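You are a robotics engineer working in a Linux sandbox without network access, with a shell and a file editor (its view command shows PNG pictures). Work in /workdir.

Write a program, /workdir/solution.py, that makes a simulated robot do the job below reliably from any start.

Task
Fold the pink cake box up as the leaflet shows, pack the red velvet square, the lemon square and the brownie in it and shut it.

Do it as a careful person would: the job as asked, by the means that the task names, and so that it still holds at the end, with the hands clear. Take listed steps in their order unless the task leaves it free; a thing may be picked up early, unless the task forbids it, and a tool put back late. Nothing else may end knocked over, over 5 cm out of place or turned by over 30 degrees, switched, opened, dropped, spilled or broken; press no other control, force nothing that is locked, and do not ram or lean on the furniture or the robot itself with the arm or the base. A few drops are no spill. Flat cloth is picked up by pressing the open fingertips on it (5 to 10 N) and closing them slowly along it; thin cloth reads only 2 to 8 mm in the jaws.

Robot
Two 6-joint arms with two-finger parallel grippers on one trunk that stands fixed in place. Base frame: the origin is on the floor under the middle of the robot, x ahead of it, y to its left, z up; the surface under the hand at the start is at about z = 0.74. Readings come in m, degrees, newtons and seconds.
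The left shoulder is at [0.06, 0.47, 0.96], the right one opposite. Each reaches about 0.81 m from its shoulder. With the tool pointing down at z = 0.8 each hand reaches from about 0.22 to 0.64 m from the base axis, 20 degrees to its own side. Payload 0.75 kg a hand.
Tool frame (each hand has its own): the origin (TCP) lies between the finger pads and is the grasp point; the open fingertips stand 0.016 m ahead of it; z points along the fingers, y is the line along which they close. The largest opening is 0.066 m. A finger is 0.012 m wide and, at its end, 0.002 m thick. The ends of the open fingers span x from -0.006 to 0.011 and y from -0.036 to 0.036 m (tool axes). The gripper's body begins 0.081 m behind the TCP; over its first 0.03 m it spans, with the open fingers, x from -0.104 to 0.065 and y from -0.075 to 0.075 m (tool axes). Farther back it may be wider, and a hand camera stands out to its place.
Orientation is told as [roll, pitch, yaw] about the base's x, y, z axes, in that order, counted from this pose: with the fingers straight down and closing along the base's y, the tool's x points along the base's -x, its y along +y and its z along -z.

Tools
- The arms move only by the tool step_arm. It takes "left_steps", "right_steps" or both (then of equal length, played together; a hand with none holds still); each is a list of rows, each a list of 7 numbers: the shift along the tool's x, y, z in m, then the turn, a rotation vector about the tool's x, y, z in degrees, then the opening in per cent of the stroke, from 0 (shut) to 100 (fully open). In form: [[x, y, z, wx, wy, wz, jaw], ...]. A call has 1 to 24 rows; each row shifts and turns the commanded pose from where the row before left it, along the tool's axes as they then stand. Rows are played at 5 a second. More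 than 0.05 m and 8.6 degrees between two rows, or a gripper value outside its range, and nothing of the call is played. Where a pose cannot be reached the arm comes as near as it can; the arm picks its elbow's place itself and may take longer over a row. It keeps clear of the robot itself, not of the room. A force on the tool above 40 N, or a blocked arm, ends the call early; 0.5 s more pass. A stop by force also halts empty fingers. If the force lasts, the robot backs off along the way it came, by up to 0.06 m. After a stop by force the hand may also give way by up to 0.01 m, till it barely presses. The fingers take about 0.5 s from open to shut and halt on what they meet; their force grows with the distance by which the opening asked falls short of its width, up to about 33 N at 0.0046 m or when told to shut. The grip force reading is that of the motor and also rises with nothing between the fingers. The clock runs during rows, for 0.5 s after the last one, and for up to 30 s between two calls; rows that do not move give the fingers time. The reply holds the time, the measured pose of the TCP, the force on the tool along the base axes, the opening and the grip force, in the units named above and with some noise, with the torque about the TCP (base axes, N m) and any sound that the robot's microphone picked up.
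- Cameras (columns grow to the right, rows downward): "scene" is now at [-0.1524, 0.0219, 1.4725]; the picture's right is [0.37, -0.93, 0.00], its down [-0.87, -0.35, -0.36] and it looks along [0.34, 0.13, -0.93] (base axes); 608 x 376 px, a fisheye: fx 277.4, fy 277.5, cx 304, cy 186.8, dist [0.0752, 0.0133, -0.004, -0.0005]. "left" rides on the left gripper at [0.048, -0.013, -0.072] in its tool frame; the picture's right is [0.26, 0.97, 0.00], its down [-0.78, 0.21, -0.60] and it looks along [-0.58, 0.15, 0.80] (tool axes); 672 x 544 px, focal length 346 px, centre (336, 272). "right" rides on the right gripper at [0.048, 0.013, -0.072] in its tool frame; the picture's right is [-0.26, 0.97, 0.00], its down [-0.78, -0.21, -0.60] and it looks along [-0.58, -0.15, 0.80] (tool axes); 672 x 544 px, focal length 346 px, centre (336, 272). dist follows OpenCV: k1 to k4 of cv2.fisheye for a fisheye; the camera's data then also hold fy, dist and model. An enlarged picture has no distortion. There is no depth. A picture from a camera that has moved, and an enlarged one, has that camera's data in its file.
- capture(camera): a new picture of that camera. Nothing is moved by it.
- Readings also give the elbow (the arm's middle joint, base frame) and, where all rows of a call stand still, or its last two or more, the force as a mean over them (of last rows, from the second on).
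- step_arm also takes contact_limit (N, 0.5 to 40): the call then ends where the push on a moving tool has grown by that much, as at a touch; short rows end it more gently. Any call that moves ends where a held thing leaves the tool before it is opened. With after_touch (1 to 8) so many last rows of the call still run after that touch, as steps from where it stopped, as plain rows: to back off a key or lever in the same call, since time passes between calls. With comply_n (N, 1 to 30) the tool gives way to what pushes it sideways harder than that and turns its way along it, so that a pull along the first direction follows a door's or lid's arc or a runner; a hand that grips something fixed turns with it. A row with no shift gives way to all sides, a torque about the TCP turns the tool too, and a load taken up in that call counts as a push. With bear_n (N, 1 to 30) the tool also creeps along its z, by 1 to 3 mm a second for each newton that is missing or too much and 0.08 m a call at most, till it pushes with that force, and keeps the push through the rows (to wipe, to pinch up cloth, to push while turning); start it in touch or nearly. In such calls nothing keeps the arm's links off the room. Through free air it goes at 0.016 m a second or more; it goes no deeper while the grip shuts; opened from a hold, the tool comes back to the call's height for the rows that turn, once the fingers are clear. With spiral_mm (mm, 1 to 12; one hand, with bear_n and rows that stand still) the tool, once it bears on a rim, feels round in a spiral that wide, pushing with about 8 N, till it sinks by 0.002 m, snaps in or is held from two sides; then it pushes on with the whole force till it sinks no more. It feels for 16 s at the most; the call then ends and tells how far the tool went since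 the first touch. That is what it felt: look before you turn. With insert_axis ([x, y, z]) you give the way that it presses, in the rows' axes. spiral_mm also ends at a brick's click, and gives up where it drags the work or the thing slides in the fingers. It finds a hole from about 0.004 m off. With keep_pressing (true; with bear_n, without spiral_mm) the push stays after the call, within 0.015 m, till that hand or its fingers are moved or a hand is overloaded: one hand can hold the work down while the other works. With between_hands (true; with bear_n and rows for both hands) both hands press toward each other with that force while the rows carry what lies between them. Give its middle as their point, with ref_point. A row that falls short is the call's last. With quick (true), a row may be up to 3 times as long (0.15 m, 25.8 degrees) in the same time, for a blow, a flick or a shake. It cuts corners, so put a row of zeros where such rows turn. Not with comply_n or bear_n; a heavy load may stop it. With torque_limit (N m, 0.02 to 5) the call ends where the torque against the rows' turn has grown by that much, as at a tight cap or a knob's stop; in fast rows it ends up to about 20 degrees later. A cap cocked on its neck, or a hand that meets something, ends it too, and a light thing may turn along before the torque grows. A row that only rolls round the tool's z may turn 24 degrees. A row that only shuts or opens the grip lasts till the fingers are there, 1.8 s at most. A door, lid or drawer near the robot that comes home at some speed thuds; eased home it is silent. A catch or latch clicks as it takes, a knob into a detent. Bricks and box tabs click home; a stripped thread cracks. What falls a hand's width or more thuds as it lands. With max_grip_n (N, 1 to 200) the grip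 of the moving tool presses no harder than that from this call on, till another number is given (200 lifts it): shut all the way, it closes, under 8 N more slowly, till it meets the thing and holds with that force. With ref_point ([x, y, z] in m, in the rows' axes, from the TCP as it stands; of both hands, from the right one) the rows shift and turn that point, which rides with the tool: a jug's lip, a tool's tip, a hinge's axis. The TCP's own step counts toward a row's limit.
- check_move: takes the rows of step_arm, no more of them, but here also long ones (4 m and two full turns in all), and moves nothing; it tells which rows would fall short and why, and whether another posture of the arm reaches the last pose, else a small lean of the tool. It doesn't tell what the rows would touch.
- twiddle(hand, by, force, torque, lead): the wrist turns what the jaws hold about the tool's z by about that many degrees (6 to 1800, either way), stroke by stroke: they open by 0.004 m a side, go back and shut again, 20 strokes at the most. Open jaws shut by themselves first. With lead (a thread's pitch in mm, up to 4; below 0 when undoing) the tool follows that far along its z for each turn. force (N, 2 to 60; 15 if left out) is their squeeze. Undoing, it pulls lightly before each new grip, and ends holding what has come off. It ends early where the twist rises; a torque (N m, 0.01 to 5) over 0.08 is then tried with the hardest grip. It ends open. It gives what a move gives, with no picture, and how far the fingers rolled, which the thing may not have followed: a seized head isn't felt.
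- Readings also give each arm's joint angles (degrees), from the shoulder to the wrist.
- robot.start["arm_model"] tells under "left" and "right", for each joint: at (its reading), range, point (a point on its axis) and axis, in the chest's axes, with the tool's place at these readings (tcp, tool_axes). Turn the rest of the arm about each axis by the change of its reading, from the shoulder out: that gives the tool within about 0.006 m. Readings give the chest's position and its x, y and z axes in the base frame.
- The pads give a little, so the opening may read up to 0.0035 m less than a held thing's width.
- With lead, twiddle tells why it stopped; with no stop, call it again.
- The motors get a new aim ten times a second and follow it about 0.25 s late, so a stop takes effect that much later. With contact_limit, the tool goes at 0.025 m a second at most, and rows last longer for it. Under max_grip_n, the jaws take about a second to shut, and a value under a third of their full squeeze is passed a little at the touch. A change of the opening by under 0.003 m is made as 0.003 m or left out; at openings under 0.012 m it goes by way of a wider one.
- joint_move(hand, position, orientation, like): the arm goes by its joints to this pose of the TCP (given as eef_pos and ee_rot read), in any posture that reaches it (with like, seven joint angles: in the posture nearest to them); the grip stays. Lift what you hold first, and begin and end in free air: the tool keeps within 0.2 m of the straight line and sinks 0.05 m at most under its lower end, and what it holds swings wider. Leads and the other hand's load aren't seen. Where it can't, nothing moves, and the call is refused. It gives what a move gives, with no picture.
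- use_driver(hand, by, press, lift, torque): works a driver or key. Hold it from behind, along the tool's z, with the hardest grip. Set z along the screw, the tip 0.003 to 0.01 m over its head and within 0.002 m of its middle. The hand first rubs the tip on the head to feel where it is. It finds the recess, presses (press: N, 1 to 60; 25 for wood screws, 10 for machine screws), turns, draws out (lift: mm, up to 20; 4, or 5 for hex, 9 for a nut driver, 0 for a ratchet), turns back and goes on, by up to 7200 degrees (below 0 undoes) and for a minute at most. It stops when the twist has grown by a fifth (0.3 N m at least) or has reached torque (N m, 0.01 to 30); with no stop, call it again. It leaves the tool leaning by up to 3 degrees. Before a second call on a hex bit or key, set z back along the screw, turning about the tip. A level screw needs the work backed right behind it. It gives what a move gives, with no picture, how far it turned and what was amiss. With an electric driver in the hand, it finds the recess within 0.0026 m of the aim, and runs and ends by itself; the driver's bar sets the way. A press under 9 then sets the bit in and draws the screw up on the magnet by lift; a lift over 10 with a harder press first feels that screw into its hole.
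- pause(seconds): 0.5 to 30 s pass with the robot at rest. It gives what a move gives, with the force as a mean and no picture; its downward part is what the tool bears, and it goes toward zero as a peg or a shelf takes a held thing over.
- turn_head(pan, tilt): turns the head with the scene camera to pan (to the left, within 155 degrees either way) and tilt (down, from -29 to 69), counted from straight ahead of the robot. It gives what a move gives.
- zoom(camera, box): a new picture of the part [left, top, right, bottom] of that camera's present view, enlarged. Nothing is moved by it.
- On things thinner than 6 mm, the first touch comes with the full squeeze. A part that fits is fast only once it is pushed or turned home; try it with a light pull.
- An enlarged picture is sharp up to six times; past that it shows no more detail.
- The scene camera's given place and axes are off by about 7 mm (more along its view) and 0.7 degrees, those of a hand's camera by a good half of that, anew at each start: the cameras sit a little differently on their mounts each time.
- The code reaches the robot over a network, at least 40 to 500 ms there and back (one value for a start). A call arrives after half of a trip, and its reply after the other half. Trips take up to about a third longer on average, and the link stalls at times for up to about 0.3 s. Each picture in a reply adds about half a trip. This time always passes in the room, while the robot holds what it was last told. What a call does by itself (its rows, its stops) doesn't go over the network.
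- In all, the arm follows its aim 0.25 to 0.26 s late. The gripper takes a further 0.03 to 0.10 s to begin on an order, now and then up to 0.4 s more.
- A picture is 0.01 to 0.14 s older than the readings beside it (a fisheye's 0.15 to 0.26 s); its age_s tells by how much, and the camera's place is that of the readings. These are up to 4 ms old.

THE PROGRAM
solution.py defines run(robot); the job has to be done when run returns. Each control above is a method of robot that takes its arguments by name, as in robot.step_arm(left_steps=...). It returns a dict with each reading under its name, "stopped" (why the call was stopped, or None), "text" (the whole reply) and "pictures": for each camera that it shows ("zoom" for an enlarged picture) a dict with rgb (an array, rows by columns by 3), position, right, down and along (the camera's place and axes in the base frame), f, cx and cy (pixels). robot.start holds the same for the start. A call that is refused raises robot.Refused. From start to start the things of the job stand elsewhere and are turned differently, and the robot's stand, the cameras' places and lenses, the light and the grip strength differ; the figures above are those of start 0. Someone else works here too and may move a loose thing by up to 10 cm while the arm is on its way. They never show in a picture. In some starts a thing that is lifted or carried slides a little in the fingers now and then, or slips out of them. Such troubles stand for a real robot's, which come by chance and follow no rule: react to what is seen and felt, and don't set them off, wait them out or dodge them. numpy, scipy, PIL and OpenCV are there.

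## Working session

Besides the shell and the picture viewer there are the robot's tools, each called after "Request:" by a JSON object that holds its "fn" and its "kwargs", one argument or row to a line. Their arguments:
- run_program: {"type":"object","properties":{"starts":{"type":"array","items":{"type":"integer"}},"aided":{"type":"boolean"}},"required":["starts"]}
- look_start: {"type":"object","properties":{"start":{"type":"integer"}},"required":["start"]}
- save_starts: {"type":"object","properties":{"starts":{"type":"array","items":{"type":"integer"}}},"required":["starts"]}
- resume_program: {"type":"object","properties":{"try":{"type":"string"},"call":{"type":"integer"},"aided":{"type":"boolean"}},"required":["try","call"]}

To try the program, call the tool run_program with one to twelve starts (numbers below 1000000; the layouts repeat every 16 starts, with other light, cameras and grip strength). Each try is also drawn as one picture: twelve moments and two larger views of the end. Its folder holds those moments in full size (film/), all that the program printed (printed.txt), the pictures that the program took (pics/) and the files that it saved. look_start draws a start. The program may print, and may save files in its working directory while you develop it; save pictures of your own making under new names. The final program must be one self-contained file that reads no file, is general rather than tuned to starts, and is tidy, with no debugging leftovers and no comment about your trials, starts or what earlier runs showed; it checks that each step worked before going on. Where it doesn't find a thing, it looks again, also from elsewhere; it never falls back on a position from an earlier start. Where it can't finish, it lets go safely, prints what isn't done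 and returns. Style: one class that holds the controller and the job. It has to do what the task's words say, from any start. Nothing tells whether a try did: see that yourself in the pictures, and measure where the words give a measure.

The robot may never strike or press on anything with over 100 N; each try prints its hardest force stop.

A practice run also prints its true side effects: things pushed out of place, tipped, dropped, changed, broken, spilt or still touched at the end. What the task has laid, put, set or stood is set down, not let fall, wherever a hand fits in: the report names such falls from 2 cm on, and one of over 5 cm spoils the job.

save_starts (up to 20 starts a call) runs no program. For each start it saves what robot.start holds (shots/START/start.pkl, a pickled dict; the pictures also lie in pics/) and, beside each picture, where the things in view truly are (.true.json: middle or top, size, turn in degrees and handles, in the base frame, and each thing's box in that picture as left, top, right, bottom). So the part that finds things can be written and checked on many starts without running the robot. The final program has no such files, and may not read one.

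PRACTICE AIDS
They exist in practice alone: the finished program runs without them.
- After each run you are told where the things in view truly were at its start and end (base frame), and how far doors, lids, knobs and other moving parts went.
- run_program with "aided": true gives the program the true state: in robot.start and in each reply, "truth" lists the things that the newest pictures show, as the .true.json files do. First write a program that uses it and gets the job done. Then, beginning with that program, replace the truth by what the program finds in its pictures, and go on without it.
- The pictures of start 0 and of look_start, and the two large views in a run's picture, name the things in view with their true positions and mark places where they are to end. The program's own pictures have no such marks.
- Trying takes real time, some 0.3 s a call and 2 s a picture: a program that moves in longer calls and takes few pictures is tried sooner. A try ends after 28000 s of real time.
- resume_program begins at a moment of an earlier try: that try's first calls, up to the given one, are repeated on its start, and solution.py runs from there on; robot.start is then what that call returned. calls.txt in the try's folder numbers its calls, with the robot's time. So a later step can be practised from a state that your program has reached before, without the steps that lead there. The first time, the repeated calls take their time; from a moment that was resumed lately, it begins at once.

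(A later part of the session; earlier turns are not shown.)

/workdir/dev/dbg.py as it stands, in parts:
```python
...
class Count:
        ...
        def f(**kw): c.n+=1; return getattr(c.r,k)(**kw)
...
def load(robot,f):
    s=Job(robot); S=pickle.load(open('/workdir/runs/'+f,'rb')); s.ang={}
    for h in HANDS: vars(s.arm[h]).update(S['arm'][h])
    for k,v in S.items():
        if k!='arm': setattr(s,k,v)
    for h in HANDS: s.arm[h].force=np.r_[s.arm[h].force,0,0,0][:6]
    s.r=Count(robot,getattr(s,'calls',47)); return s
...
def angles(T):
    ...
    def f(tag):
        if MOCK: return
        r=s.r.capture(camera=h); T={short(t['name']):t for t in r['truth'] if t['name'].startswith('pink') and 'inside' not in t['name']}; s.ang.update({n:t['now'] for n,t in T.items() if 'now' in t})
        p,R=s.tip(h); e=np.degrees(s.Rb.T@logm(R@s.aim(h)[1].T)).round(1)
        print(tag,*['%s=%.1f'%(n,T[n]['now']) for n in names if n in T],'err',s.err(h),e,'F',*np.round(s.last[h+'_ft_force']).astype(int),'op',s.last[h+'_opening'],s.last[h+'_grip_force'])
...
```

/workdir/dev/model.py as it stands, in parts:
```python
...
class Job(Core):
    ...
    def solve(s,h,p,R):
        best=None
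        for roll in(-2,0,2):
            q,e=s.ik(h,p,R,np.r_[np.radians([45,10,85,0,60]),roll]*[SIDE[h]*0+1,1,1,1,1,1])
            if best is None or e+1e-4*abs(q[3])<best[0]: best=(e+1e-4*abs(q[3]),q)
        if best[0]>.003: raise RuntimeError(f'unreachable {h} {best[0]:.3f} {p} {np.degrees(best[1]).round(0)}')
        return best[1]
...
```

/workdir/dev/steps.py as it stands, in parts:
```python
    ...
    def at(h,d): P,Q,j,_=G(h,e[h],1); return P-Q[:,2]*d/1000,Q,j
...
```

View /tmp/top.png

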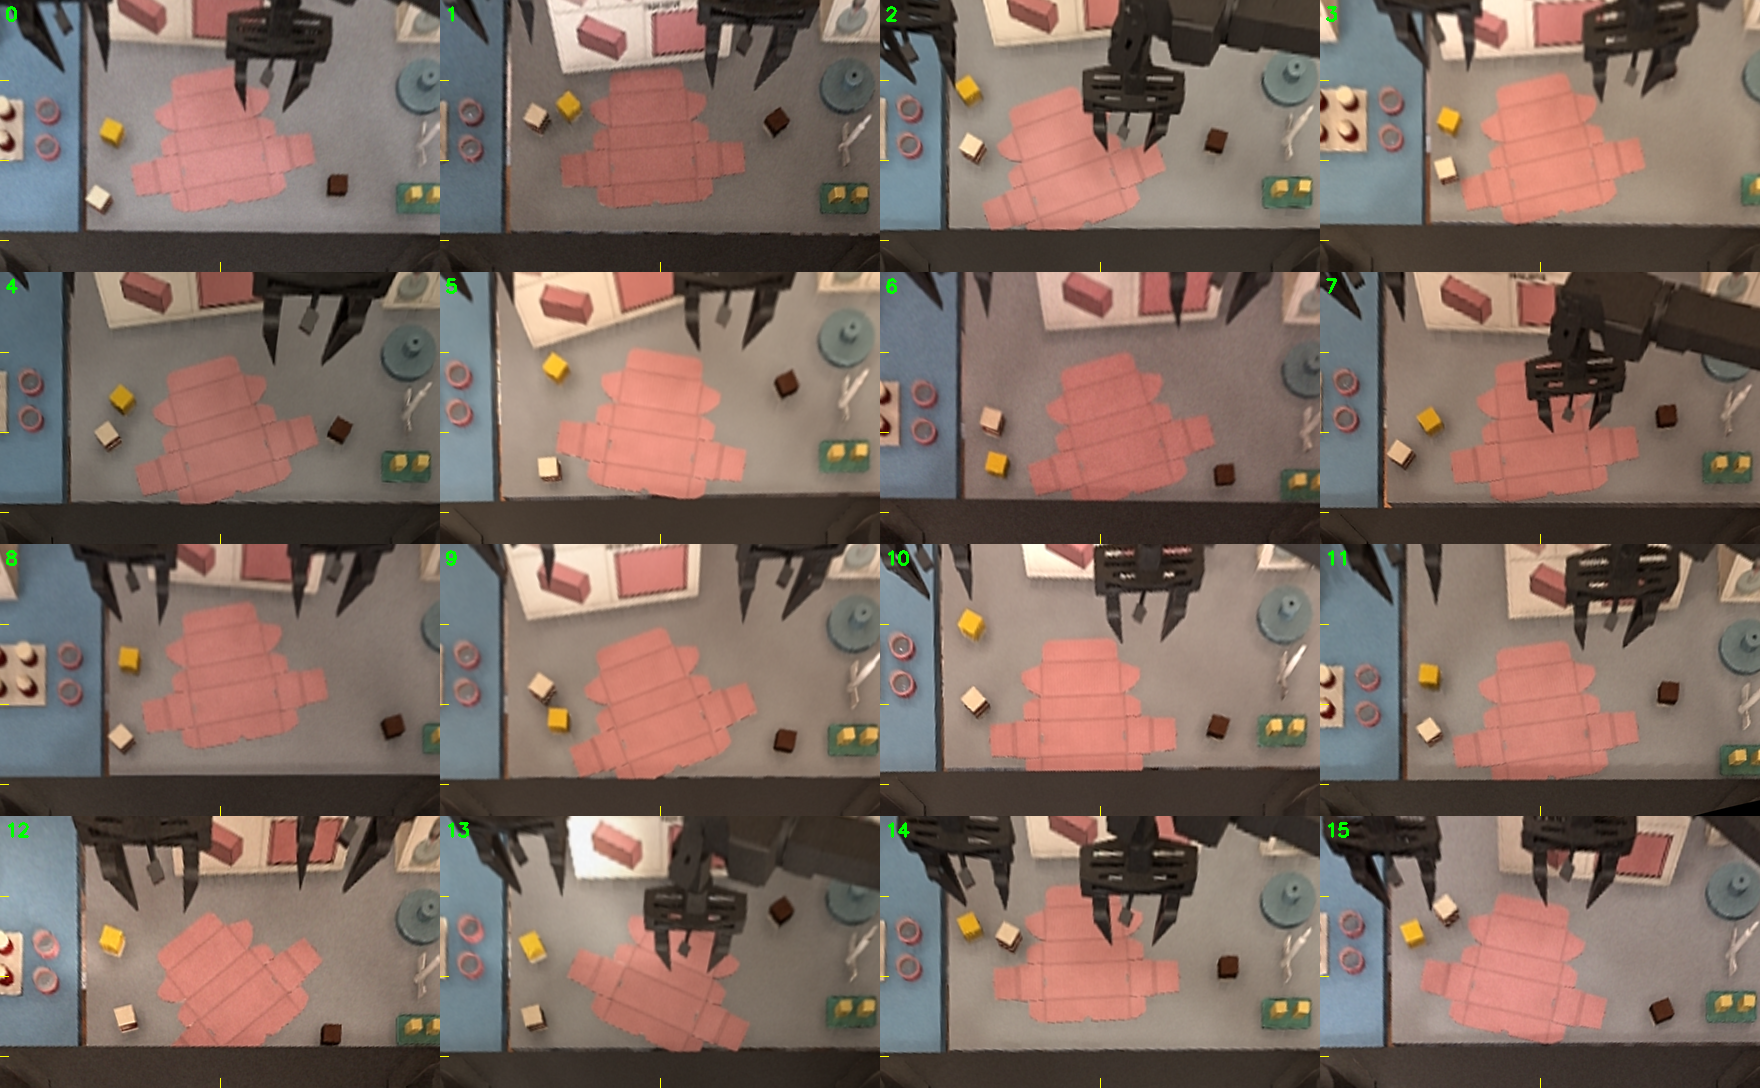

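```bash
cd /workdir && cat > src/p1_head.py <<'E'
"""Fold a roll-end cake box from its flat blank, pack three cake squares in it and shut it.

Frames. The base frame is in metres. The box frame is in millimetres: its origin is under the
middle of the box's floor, u points toward the lid, v to the left and z up. Hand motions are
written for the left hand in the box frame and are mirrored in v for the right hand.
A hinge angle is 0 when flat and 90 when its panel stands as in the finished box.
"""
from collections import namedtuple
from types import SimpleNamespace

import cv2
import numpy as np
from scipy.optimize import least_squares
from scipy.spatial.transform import Rotation

BOTH = ('left', 'right')
SIDE = {'left': 1, 'right': -1}
OTHER = {'left': 'right', 'right': 'left'}
U, V, UP = np.eye(3)
ZERO = np.zeros(3)

TABLE = 0.74                            # m
CARD = 2.8                              # mm, thickness of the board
WORK_PLACE = np.array([0.37, 0., 0.])   # x, y and heading at which the box is folded
CAKE_SIDE = 46.                         # mm

STROKE = 66.                            # mm, widest opening of the jaws
TIP = np.array([0.0022, 0., 0.016])     # middle of the fingertips' ends, from the TCP
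POINT_DOWN = np.diag([-1., 1., -1.])    # tool axes at roll = pitch = yaw = 0
JOINTS = [0, 1, 3, 4, 5, 6]             # those of the seven readings that move
STIFFNESS = np.array([70., 200., 260., 12., 40., 10.])              # N m / rad
FRICTION = np.radians([0.14, 1.0, 0.4, 0.15, 0.2, 0.15])            # lag of each joint
# Spread of an arm's unknowns: joint offsets, tip offset, base offset, bending under its weight.
ARM_SPREAD = np.r_[np.radians([1, 1, 1, 2, 2, 3]), [0.003] * 3, [0.001] * 3, np.radians([1, 2, 5, 5])]

# A waypoint: middle of the fingertips (mm), tool axes, opening (mm), force (N) and moment (N m).
Way = namedtuple('Way', 'p R jaw force moment', defaults=(0., ZERO, ZERO))
Panel = namedtuple('Panel', 'parent pivot axis shape')


class Trouble(Exception):
    """A step can't go on as planned."""


def sind(a):
    return np.sin(np.radians(a))


def cosd(a):
    return np.cos(np.radians(a))


def unit(v):
    return np.asarray(v, float) / np.linalg.norm(v)


def expm(w):
    return cv2.Rodrigues(np.asarray(w, float))[0]


def logm(R):
    return Rotation.from_matrix(R).as_rotvec()


def turn(axis, degrees):
    return expm(np.asarray(axis) * np.radians(degrees))


def nearest_rotation(M):
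    u, _, vt = np.linalg.svd(M)
    return u @ vt


def from_rpy(angles):
    return Rotation.from_euler('xyz', angles, degrees=True).as_matrix() @ POINT_DOWN


def to_rpy(R):
    return Rotation.from_matrix(R @ POINT_DOWN).as_euler('xyz', degrees=True)


def frame(z, y):
    """Tool axes with the fingers along z, closing as nearly as may be along y."""
    z = unit(z)
    y = unit(y - z * np.dot(y, z))
    return np.column_stack([np.cross(y, z), y, z])


def leaning(du, dv, x=None, y=None):
    """Tool axes with the wrist leaning off the vertical by du and dv degrees, and one more axis given."""
    tilt = np.hypot(du, dv) + 1e-9
    z = -np.array([du * sind(tilt) / tilt, dv * sind(tilt) / tilt, cosd(tilt)])
    return frame(z, np.cross(z, x) if y is None else y)


def project(cam, X):
    """Pixels of the points X in a pinhole camera."""
    Y = (X - cam.p) @ cam.R
    return cam.centre + cam.f * Y[..., :2] / np.maximum(Y[..., 2:], 1e-3)


def sample(image, uv):
    uv = (uv - .5).astype('f4')
    return cv2.remap(image, uv[..., 0], uv[..., 1], cv2.INTER_LINEAR, borderMode=cv2.BORDER_REPLICATE)


def blur(image, sigma):
    return cv2.GaussianBlur(np.asarray(image, 'f4'), (0, 0), sigma)


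def disc(size):
    return cv2.getStructuringElement(cv2.MORPH_ELLIPSE, (size, size))


def arc(u, v, radius, angles):
    return [(u + radius * cosd(a), v + radius * sind(a)) for a in angles]


def blank_panels():
    """The panels of the flat blank, each after the one it hangs on."""
    def whole(half):
        return half + [(u, -v) for u, v in half[::-1] if v]

    panels = {
        'base': (None, (0, 0), V, whole([(-44, 108), (44, 108)])),
        'front': ('base', (-44, 0), V, whole(arc(-102, 0, 11, range(0, 91, 30)) + [(-102, 105), (-44, 105)])),
        'back': ('base', (44, 0), -V, whole([(44, 105), (102, 105)])),
        'lid': ('back', (102, 0), -V, whole([(102, 97.2), (186.2, 97.2)])),
        'flap': ('lid', (186.2, 0), -V, whole([(186.2, 92)] + arc(216.3, 70.5, 21.5, range(90, -1, -18))))}
    ear = [(47.2, 105), (47.2, 140.5), (50.8, 144), (84.3, 144), (99.3, 119), (99.3, 105)]
    wing = [(104.6, 97.2), (105.7, 106), (109.3, 115), (122.3, 131), (141, 145), (162.8, 145), (178.8, 97.2)]
    for side, g in SIDE.items():
        for name, parent, shape in [
                ('front ear', 'front', [(-u, v) for u, v in ear[::-1]]),
                ('back ear', 'back', ear),
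                ('wing', 'lid', wing),
                ('outer', 'base', [(-45.3, 108), (-45.3, 166), (45.3, 166), (45.3, 108)]),
                ('top', side + ' outer', [(-41.6, 166), (-41.6, 173), (41.6, 173), (41.6, 166)]),
                ('inner', side + ' top', [(-41.6, 173), (-38.6, 227.6), (38.6, 227.6), (41.6, 173)])]:
            panels[f'{side} {name}'] = (parent, (0, g * shape[0][1]), g * U, [(u, g * v) for u, v in shape][::g])
    return {name: Panel(parent, np.array([*pivot, CARD / 2]), axis, np.array(shape, float))
            for name, (parent, pivot, axis, shape) in panels.items()}


PANELS = blank_panels()
HINGES = list(PANELS)[1:]


def panel_poses(angles):
    """For each panel the rotation and shift that take it from the flat blank to the box frame."""
    poses = {'base': (np.eye(3), ZERO)}
    for name in HINGES:
        panel = PANELS[name]
        R, t = poses[panel.parent]
        Q = turn(panel.axis, angles.get(name, 0))
        poses[name] = (R @ Q, t + R @ (panel.pivot - Q @ panel.pivot))
    return poses


def blank_map():
    """A map of the flat blank, two cells a millimetre, that holds each panel's number plus one."""
    cells = np.zeros((1000, 1000), 'u1')
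    for k, panel in enumerate(PANELS.values()):
        cv2.fillPoly(cells, [np.int32((panel.shape[:, ::-1] * 2 + 499.5) * 16)], k + 1, shift=4)
    return cells


BLANK_MAP = blank_map()


def panel_at(P):
    cell = np.clip(P[..., :2] * 2 + 500, 0, 999).astype(int)
    return BLANK_MAP[cell[..., 0], cell[..., 1]].astype(int) - 1


def cut_edges():
    """Points along the blank's cut edges, with their outward normals, lengths and panels."""
    rows = []
    for k, panel in enumerate(PANELS.values()):
        for a, b in zip(panel.shape, np.roll(panel.shape, -1, 0)):
            length = np.linalg.norm(b - a)
            count = int(length / 4) + 1
            normal = np.array([a[1] - b[1], b[0] - a[0]]) / length
            for j in range(count):
                p = a + (b - a) * (j + .5) / count
                if panel_at(p + normal) < 0:
                    rows.append([*p, CARD / 2, *normal, 0, length / count, k])
    rows = np.array(rows)
    return SimpleNamespace(p=rows[:, :3], normal=rows[:, 3:6], length=rows[:, 6], panel=rows[:, 7].astype(int))


CUTS = cut_edges()


E
cat > d2/vis0.py <<'E'
exec(open('/workdir/src/p1_head.py').read())
import pickle,glob,time
np.set_printoptions(precision=2,suppress=True,linewidth=200)
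SL=[np.vstack([np.c_[p.shape,np.full(len(p.shape),z)] for z in(0,CARD)]) for p in PANELS.values()]
def in_box(cam,box):
    Rb=expm([0,0,box[2]]); return SimpleNamespace(R=Rb.T@cam.R,p=Rb.T@(cam.p-[box[0],box[1],TABLE])*1000,f=cam.f,centre=cam.centre)
def render(cam,angles):
    poses=list(panel_poses(angles).values()); im=np.zeros((1216,1216),'u1')
    for (R,t),S in zip(poses,SL):
        uv=project(cam,S@R.T+t); cv2.fillConvexPoly(im,cv2.convexHull(np.int32((uv*2-.5)*16)),255,shift=4)
    im=cv2.resize(im,(304,304),interpolation=cv2.INTER_AREA).astype('f4')/255
    R=np.array([p[0] for p in poses]); t=np.array([p[1] for p in poses])
    X=np.einsum('nij,nj->ni',R[CUTS.panel],CUTS.p)+t[CUTS.panel]; N=np.einsum('nij,nj->ni',R[CUTS.panel],CUTS.normal)
    ray=cam.p-X; d=np.linalg.norm(ray,axis=1); ray/=d[:,None]; area=(N*ray).sum(1)*CUTS.length*CARD*(cam.f/d/2)**2
    k=area>0; X,ray,area=X[k],ray[k],area[k]
    Xl=(X-t[:,None])@R; Dl=ray@R; s=(CARD/2-Xl[...,2])/(Dl[...,2]+1e-9)
    hid=((s>1)&(panel_at(Xl+s[...,None]*Dl)==np.arange(len(R))[:,None])).any(0)
    uv=np.clip(project(cam,X[~hid])/2-.5,0,302); i=uv.astype(int); f=uv-i
    for a in(0,1):
        for b in(0,1): np.subtract.at(im,(i[:,1]+b,i[:,0]+a),area[~hid]*abs(1-a-f[:,0])*abs(1-b-f[:,1]))
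    return im
def pinkness(rgb):
    I=blur(rgb,.8); r,g,b=I.transpose(2,0,1); ratio=r/(g+1); k=np.median(ratio[::4,::4][g[::4,::4]>50]); k=np.percentile(ratio[g>50],30)
    S=(r-k*g)*(b>.55*g); level=np.median(S[S>.25*g+10])
    top=np.maximum(cv2.dilate(S,disc(5)),cv2.morphologyEx(S,cv2.MORPH_CLOSE,disc(11)))
    P=np.clip((S/np.maximum(top,.45*level)-.15)/.7,0,1)
    dark=cv2.dilate(cv2.morphologyEx(np.uint8(I.max(2)<.42*np.median(r)),cv2.MORPH_OPEN,disc(11)),disc(13))
    return cv2.resize(P,(304,304),interpolation=cv2.INTER_AREA),1-cv2.resize(dark.astype('f4'),(304,304),interpolation=cv2.INTER_AREA)
def camera(c): return SimpleNamespace(R=nearest_rotation(np.column_stack([c['right'],c['down'],c['along']])),p=np.array(c['position']),f=c['f'],centre=np.array([c['cx'],c['cy']]))
def descend(model,seen,weight,x,x0,spread,steps,sigmas):
    for sg in sigmas:
        def res(x): return cv2.resize(blur((model(x)-seen)*weight,sg),None,fx=.5,fy=.5,interpolation=cv2.INTER_NEAREST).ravel()
        r=res(x); h=steps*sg/1.5; J=np.array([(res(x+e*h)-r) for e in np.eye(len(x))]).T/h
        k=np.abs(J).sum(1)>1e-5; J=J[k]
        for it in range(3):
            w=1/(1+(r[k]/.4)**2)*NOISE/sg; x=x-np.linalg.solve((J.T*w)@J+np.diag(1/spread**2),(J.T*w)@r[k]+(x-x0)/spread**2)
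            if it<2: r=res(x)
    return x
NOISE=6
LONG={'L':'left ','R':'right '}
def longn(n): return LONG[n[0]]+{'fear':'front ear','bear':'back ear'}.get(n[1:],n[1:]) if n[0] in 'LR' else n
G={}; exec(''.join(open('/workdir/dev/%s.py'%n).read() for n in('core','pnp2','model','dbg')),G)
def truth(d):
    T={G['short'](t['name']):t for t in d['truth'] if t['name'].startswith('pink') and 'inside' not in t['name']}
    return G['truthbox'](T),{longn(n):a for n,a in G['angles'](T).items()}
def show(d,cam,ang,box):
    m=cv2.resize(render(in_box(cam,box),ang),(608,608)); P,W=pinkness(d['pic']['rgb']); P=cv2.resize(P*W,(608,608))
    return np.uint8(np.clip(np.dstack([m,m,P]),0,1)*255)
E
cat > /tmp/a.py <<'E'
exec(open('/workdir/d2/vis0.py').read())
d=pickle.load(open('runs/019_start7/v057.pk','rb')); box,A=truth(d); c0=camera(d['pic']); P,W=pinkness(d['pic']['rgb'])
def fix(c,x): return SimpleNamespace(R=expm(x[3:])@c.R,p=c.p+x[:3],f=c.f,centre=c.centre)
mid=np.array([box[0]+.06,box[1],TABLE])
def fix(c,x): Q=expm(x[3:]); return SimpleNamespace(R=Q@c.R,p=mid+Q@(c.p-mid)+x[:3],f=c.f,centre=c.centre)
t=time.time(); x=descend(lambda x:render(in_box(fix(c0,x),box),{}),P,W,np.zeros(6),np.zeros(6),np.r_[[.015]*3,[.012]*3],np.r_[.001,.001,.003,.01,.01,.005],[8,8,4,4,2,1.2,1.2]); print(x*1000,time.time()-t)
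pickle.dump((x,mid),open('/tmp/cam.pk','wb'))
ims=[show(d,fix(c0,x),{},box)]
for f in['031_start7/v212','051_start7/v374']:
    d=pickle.load(open('runs/%s.pk'%f,'rb')); box,A=truth(d); print({k:round(v) for k,v in A.items()}); ims.append(show(d,fix(camera(d['pic']),x),A,box))
cv2.imwrite('/tmp/m.png',np.hstack(ims)[60:560])
E
python3 /tmp/a.py
```

```text
[ 12.0817   3.393  -12.5049   0.8962 -12.715    1.9483] 0.19138360023498535
{'right inner': 0, 'left inner': 0, 'right top': 0, 'left top': 0, 'left wing': 16, 'right wing': 3, 'right outer': 0, 'right front ear': 78, 'left outer': 0, 'left back ear': 47, 'left front ear': 82, 'back': 74, 'front': 63, 'lid': 1}
{'right wing': 55, 'left wing': 54, 'right top': 87, 'left top': 87, 'right outer': 90, 'left outer': 90, 'right front ear': 89, 'left front ear': 89, 'right inner': 92, 'left inner': 92, 'front': 91}
```

View /tmp/m.png

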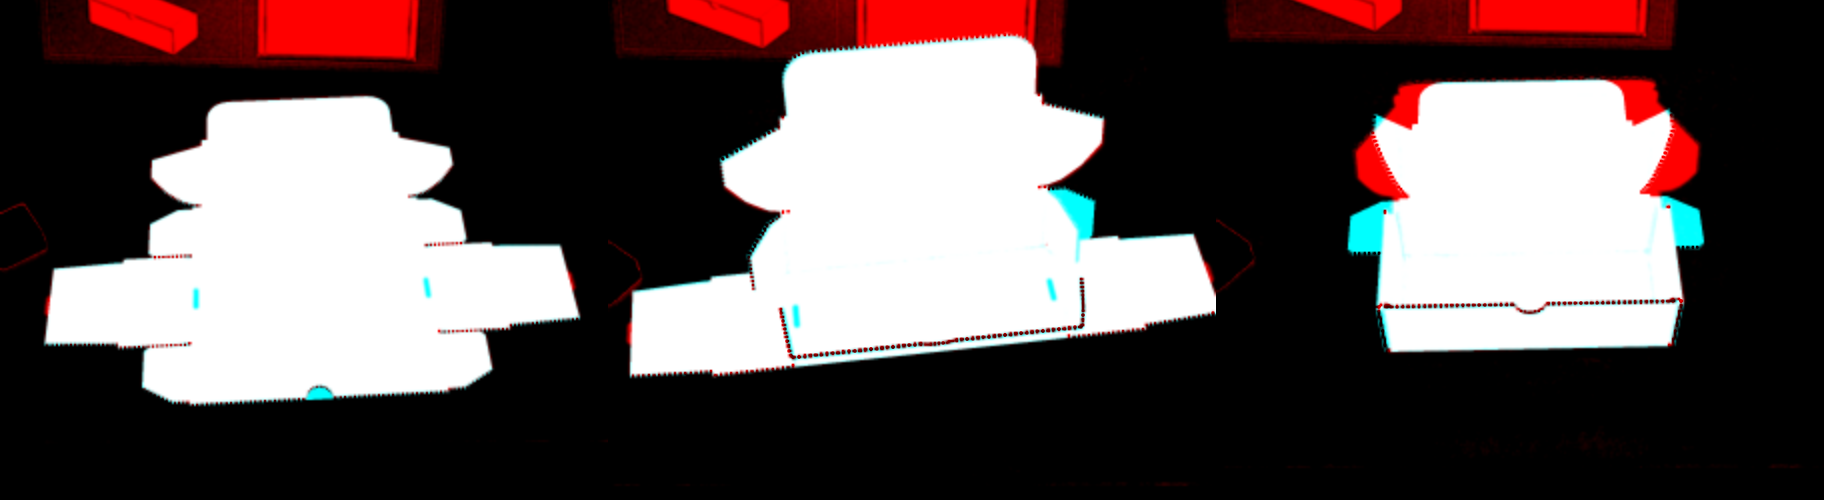

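```bash
cd /workdir && cat > /tmp/a.py <<'E'
exec(open('/workdir/d2/vis0.py').read())
ims=[]
for f in['031_start7/v212','051_start7/v389','052_start7/v409']:
    d=pickle.load(open('runs/%s.pk'%f,'rb')); rgb=d['pic']['rgb']; P,W=pinkness(rgb)
    g=np.log(blur(rgb[...,1],.7)+8)
    a=cv2.dilate(cv2.morphologyEx(g,cv2.MORPH_TOPHAT,disc(5)),disc(3)); b=cv2.dilate(cv2.morphologyEx(g,cv2.MORPH_BLACKHAT,disc(5)),disc(3))
    T=np.clip(np.minimum(a,b)*5,0,1)
    ims.append(np.vstack([rgb[100:460,:,::-1],np.uint8(np.dstack([cv2.resize(P,(608,608))[100:460]]*3)*255),np.uint8(np.dstack([T[100:460]]*3)*255)])[:,60:560])
cv2.imwrite('/tmp/m.png',np.hstack(ims))
E
python3 /tmp/a.py
```

```text
(no output)
```

View /tmp/m.png

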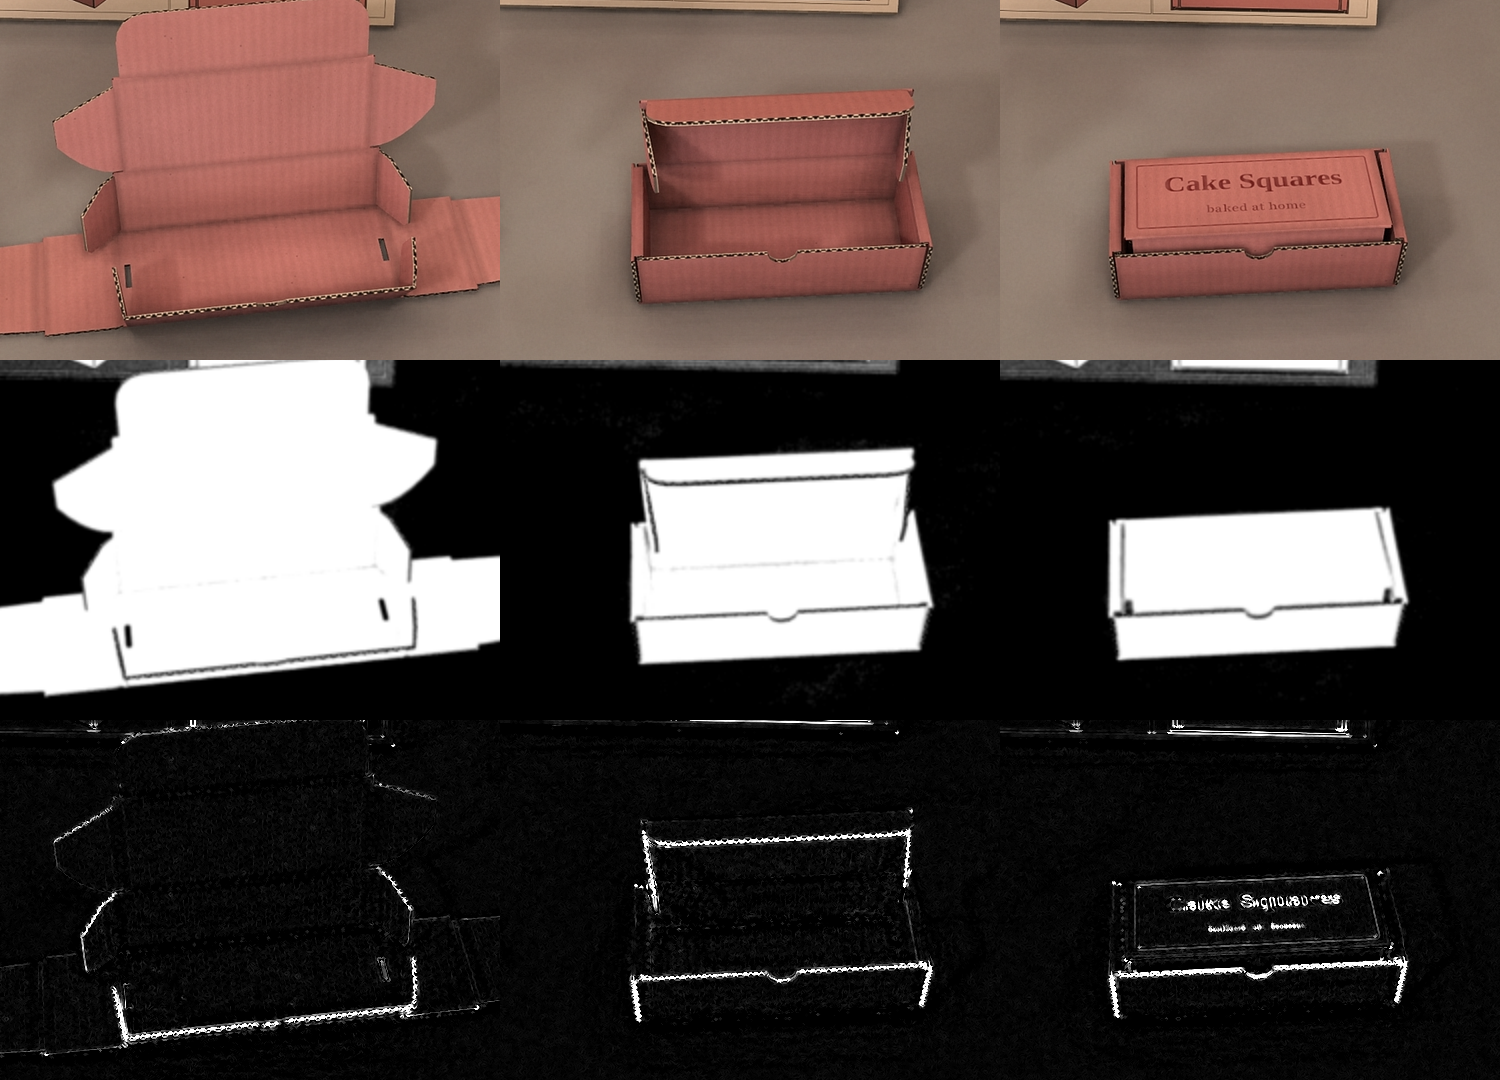

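```bash
cd /workdir && cat >> d2/vis0.py <<'E'
def track(cam,seen,weight,box,ang,free):
    names=[n for n in HINGES]; x0=np.r_[box,[ang.get(n,0) for n in names]]
    spread=np.r_[.02,.02,.1,[25 if n in free else 6 for n in names]]; steps=np.r_[.001,.001,.008,[2 if n in('back','lid') or 'outer' in n else 3 for n in names]]
    model=lambda x:render(in_box(cam,x[:3]),dict(zip(names,x[3:])))
    def cost(x): return (np.minimum(blur((model(x)-seen)*weight,1.5)**2,.5)).sum()+.5*np.abs((x-x0)/spread).sum()
    def scan(x,which):
        for n in which:
            e=np.eye(len(x))[3+names.index(n)]; x=min([x]+[x+e*(a-x@e) for a in range(0,136,8)],key=cost)
        return x
    x=descend(model,seen,weight,x0,x0,spread*np.r_[1,1,1,[.3]*len(names)],steps,[10,6])
    x=scan(x,free)
    x=descend(model,seen,weight,x,x0,spread,steps,[4,2])
    x=scan(x,free)
    x=descend(model,seen,weight,x,x0,spread,steps,[2,1.2,1.2])
    return x[:3],dict(zip(names,x[3:])),cost(x)
E
cat > /tmp/a.py <<'E'
exec(open('/workdir/d2/vis0.py').read())
x,mid=pickle.load(open('/tmp/cam.pk','rb'))
def fix(c,x): Q=expm(x[3:]); return SimpleNamespace(R=Q@c.R,p=mid+Q@(c.p-mid)+x[:3],f=c.f,centre=c.centre)
d=pickle.load(open('runs/019_start7/v057.pk','rb')); cb=fix(camera(d['pic']),x); Pb,_=pinkness(d['pic']['rgb']); box,A=truth(d)
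bg=cv2.dilate(np.float32((Pb>.3)&(cv2.dilate(render(in_box(cb,box),{}),disc(9))<.1)),disc(5))
def weightfor(c):
    g=(np.mgrid[:304,:304][::-1].transpose(1,2,0)+.5)*2; X=c.p+np.dstack([(g-c.centre)/c.f,np.ones((304,304))])@c.R.T
    return 1-sample(bg,project(cb,X)/2)
rng=np.random.default_rng(0); S=lambda **k:{(g+' ' if n not in('front','back','lid','flap') else '')+n.replace('_',' '):v for n,v in k.items() for g in BOTH}
box5=dict(front_ear=90,back_ear=90,outer=90,top=88,inner=92)
cases=[('025_start7/v069',{},['front']),('025_start7/v076',S(front=5),['right wing']),('028_start7/v099',S(front=25),['front']),('028_start7/v118',S(front=60),['front']),('029_start7/v150',S(front=75,back=70,wing=10),['back','front']),('031_start7/v155',S(front=75,back=80,wing=10),['back','front']),
 ('031_start7/v212',S(front=70,back=80,front_ear=60,back_ear=70),[g+e for g in BOTH for e in(' front ear',' back ear')]),
 ('033_start7/v254',dict(S(front=70,back=70,front_ear=80,back_ear=60),**{'right outer':90,'right top':88,'right inner':92,'right back ear':90}),['right outer']),
 ('040_start7/v276',dict(S(front=70,back=70,front_ear=80,back_ear=60),**{'right outer':90,'right top':88,'right inner':92,'right back ear':90}),['left outer','left inner']),
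 ('040_start7/v324',S(front=70,back=70,**box5),['left outer','left top','left inner','front']),('042_start7/v326',S(front=70,back=70,**box5),['left outer','left top','left inner','front']),
 ('044_start7/v323',S(front=80,back=70,**box5),['left outer','front']),('051_start7/v348',S(front=80,back=70,**box5),['front']),('051_start7/v361',S(front=90,back=70,flap=40,**box5),['flap']),
 ('051_start7/v374',S(front=90,back=70,flap=60,wing=30,**box5),['left wing','right wing']),('051_start7/v389',S(front=90,back=80,flap=60,wing=80,**box5),['back','left wing','right wing']),
 ('051_start7/v412',S(front=90,back=90,lid=85,flap=90,wing=95,**box5),['lid']),('052_start7/v409',S(front=90,back=90,lid=90,flap=90,wing=95,**box5),['lid']),('053_start7/v422',S(front=90,back=90,lid=80,flap=90,wing=95,**box5),['lid'])]
ims=[]
for f,ang,free in cases:
    d=pickle.load(open('runs/%s.pk'%f,'rb')); box,A=truth(d); c=fix(camera(d['pic']),x); P,W=pinkness(d['pic']['rgb']); t=time.time()
    b,a,cost=track(c,P,W*weightfor(c),box+rng.normal(size=3)*[.012,.012,.06],ang,free)
    print(f[:3],f[-3:],'%.1fs c%d'%(time.time()-t,cost),(b-box)*[1e3,1e3,57.3],' '.join('%s %d/%s'%(n.replace('left ','L').replace('right ','R'),a[n],round(A[n]) if n in A else '?') for n in HINGES if n in free or n in A and abs(a[n]-A[n])>3))
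    ims.append(cv2.resize(show(d,c,a,b)[60:520],None,fx=.6,fy=.6,interpolation=cv2.INTER_AREA))
ims+=[ims[0]*0]*(-len(ims)%5); cv2.imwrite('/tmp/m.png',np.vstack([np.hstack(ims[k:k+5]) for k in range(0,len(ims),5)]))
E
python3 /tmp/a.py
```

```text
025 069 0.6s c167 [-1.4894 -0.2144  0.2046] front 6/4
025 076 0.6s c285 [-0.754  -0.2843  0.1189] Rwing 3/5
028 099 0.6s c197 [-2.5227 -0.2647  0.1558] front 20/19 Lfront ear 3/0 Louter 3/0 Rfront ear 3/0
028 118 0.7s c969 [-0.3179 -0.2579  0.1645] front 78/77
029 150 0.8s c295 [-0.1153 -0.4462 -0.0317] front 142/68 back 81/81
031 155 0.7s c219 [ 0.0318 -0.2042  0.034 ] front 143/68 back 81/81
031 212 0.8s c387 [ 0.0061 -0.324   0.0855] front 76/63 Lfront ear 102/82 Lback ear 46/47 Rfront ear 71/78 Rback ear 62/?
033 254 0.5s c430 [ 0.2992 -0.3742  0.2368] front 74/63 Lfront ear 82/65 Rfront ear 80/89 Router 89/90 Rtop 89/70 Rinner 93/109
040 276 0.8s c556 [0.1735 0.0986 0.206 ] front 73/63 Lfront ear 87/64 Louter -1/0 Ltop 1/-1 Linner 7/8 Rfront ear 80/89 Rtop 87/91 Rinner 95/88
040 324 1.1s c309 [-0.025   0.6935 -0.1376] front 87/87 Lfront ear 89/79 Louter 38/38 Ltop 67/57 Linner 19/30
042 326 1.0s c399 [-0.0708  0.0572  0.0453] front 64/63 Lfront ear 98/65 Lback ear 73/47 Louter 2/3 Ltop 9/-1 Linner 28/38
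044 323 0.8s c337 [ 0.4882 -0.3378  0.1982] front 64/63 lid -2/1 Lback ear 94/89 Louter 89/89 Ltop 88/95 Linner 92/85 Rinner 96/88
051 348 0.8s c220 [ 0.1741 -0.5986  0.1876] front 91/91 lid -3/0 Ltop 90/87 Rtop 92/87
051 361 0.7s c247 [ 0.5487 -0.3256  0.281 ] back 73/70 lid -4/1 flap 62/? Lwing 7/11 Rfront ear 92/89
051 374 0.8s c180 [ 0.3455 -0.6112  0.1424] Lwing 54/54 Ltop 90/87 Linner 95/92 Rwing 55/55 Rtop 90/87
051 389 1.0s c445 [ 1.4359 -0.0259  0.2684] back 106/89 lid -20/8 Lwing 101/99 Rwing 102/100
051 412 0.7s c232 [ 0.3657 -0.5671  0.2607] lid 51/51 Rwing 93/100
052 409 0.5s c220 [-0.1308  0.3562  0.1876] lid 85/? Lwing 94/99 Rwing 92/100
053 422 0.5s c364 [-0.3804  0.7805  0.2463] front 94/89 lid 91/? Lwing 89/99 Ltop 91/87 Linner 97/92 Rfront ear 93/89 Rwing 95/100 Rtop 91/87 Rinner 97/92
```

```bash
cd /workdir && cat >> d2/vis0.py <<'E'
def track(cam,seen,weight,box,ang,free):
    names=[n for n in HINGES]; x0=np.r_[box,[ang.get(n,0) for n in names]]
    spread=np.r_[.02,.02,.1,[25 if n in free else 2 if n=='lid' else 6 for n in names]]; steps=np.r_[.001,.001,.008,[1 if n in('back','lid') or 'outer' in n else 2 for n in names]]
    model=lambda x:render(in_box(cam,x[:3]),dict(zip(names,x[3:])))
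    def cost(x): return (np.minimum(blur((model(x)-seen)*weight,1.5)**2,.3)).sum()+2*np.log1p(((x-x0)/spread)**2).sum()
    def scan(x,which):
        for n in which:
            e=np.eye(len(x))[3+names.index(n)]; x=min([x]+[x+e*(a-x@e) for a in range(0,112,3)],key=cost)
        return x
    x=descend(model,seen,weight,x0,x0,spread*np.r_[1,1,1,[.1 if n in('back','lid') else .01 for n in names]],steps,[10,6,3])
    which=[n for n in names if n in free or n=='front']
    x=scan(x,which)
    x=descend(model,seen,weight,x,x0,spread/4,steps,[4,2])
    x=scan(x,which+[n for n in names if 'ear' in n or 'wing' in n])
    x=descend(model,seen,weight,x,x0,spread,steps,[2,1.2,1.2])
    return x[:3],dict(zip(names,x[3:])),cost(x)
E
python3 /tmp/a.py
```

```text
025 069 1.5s c156 [-1.0564 -0.1822  0.1936] front 5/4
025 076 1.4s c233 [-0.3933 -0.2184  0.095 ] Rwing 4/5
028 099 1.4s c190 [-1.7694 -0.2486  0.1785] front 19/19 Lfront ear 3/0
028 118 1.7s c684 [ 0.1575 -0.1691  0.139 ] front 77/77 Ltop 3/0
029 150 1.8s c248 [ 0.1959 -0.4503  0.0291] front 68/68 back 81/81 Rwing 6/3
031 155 1.8s c172 [ 0.4165 -0.2091  0.1012] front 68/68 back 81/81
031 212 2.5s c267 [-0.0165 -0.1403  0.0148] Lfront ear 98/82 Lback ear 47/47 Rfront ear 78/78 Rback ear 62/? Rtop 4/0
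033 254 1.7s c293 [ 0.1734 -0.1329  0.1378] Lfront ear 69/65 Rfront ear 77/89 Router 89/90 Rtop 88/70 Rinner 92/109
040 276 2.0s c398 [0.0714 0.389  0.1208] Lfront ear 69/64 Lback ear 50/47 Louter -1/0 Ltop 3/-1 Linner 6/8 Rfront ear 81/89 Rinner 92/88
040 324 2.3s c283 [ 0.0514  0.4589 -0.031 ] front 87/87 Lfront ear 85/79 Louter 38/38 Ltop 64/57 Linner 23/30
042 326 2.3s c305 [0.0724 0.2203 0.0366] front 63/63 Lfront ear 75/65 Lback ear 50/47 Louter 1/3 Ltop 16/-1 Linner 22/38
044 323 1.9s c333 [ 0.6029 -0.4282  0.2081] front 63/63 Louter 89/89 Ltop 88/95 Linner 92/85 Rinner 92/88
051 348 1.7s c224 [ 0.2362 -0.5937  0.1706] front 90/91 Lwing 12/16
051 361 1.6s c250 [ 0.4939 -0.2687  0.2624] flap 61/?
051 374 2.0s c180 [ 0.3233 -0.5264  0.1302] Lwing 54/54 Rwing 54/55
051 389 2.2s c317 [ 1.4231 -0.0804  0.2052] back 100/89 lid -9/8 Lwing 101/99 Rwing 101/100
051 412 1.6s c225 [ 0.4699 -0.7241  0.2743] lid 51/51 Lback ear 105/89 Rwing 93/100
052 409 1.7s c221 [ 0.0696 -0.1846  0.1526] lid 84/? Lwing 93/99 Rwing 93/100
053 422 1.6s c146 [-0.2624  0.8447  0.2042] lid 81/? Lfront ear 99/89 Lwing 93/99 Rfront ear 94/89 Rwing 95/100 Rtop 91/87 Rinner 97/92
```

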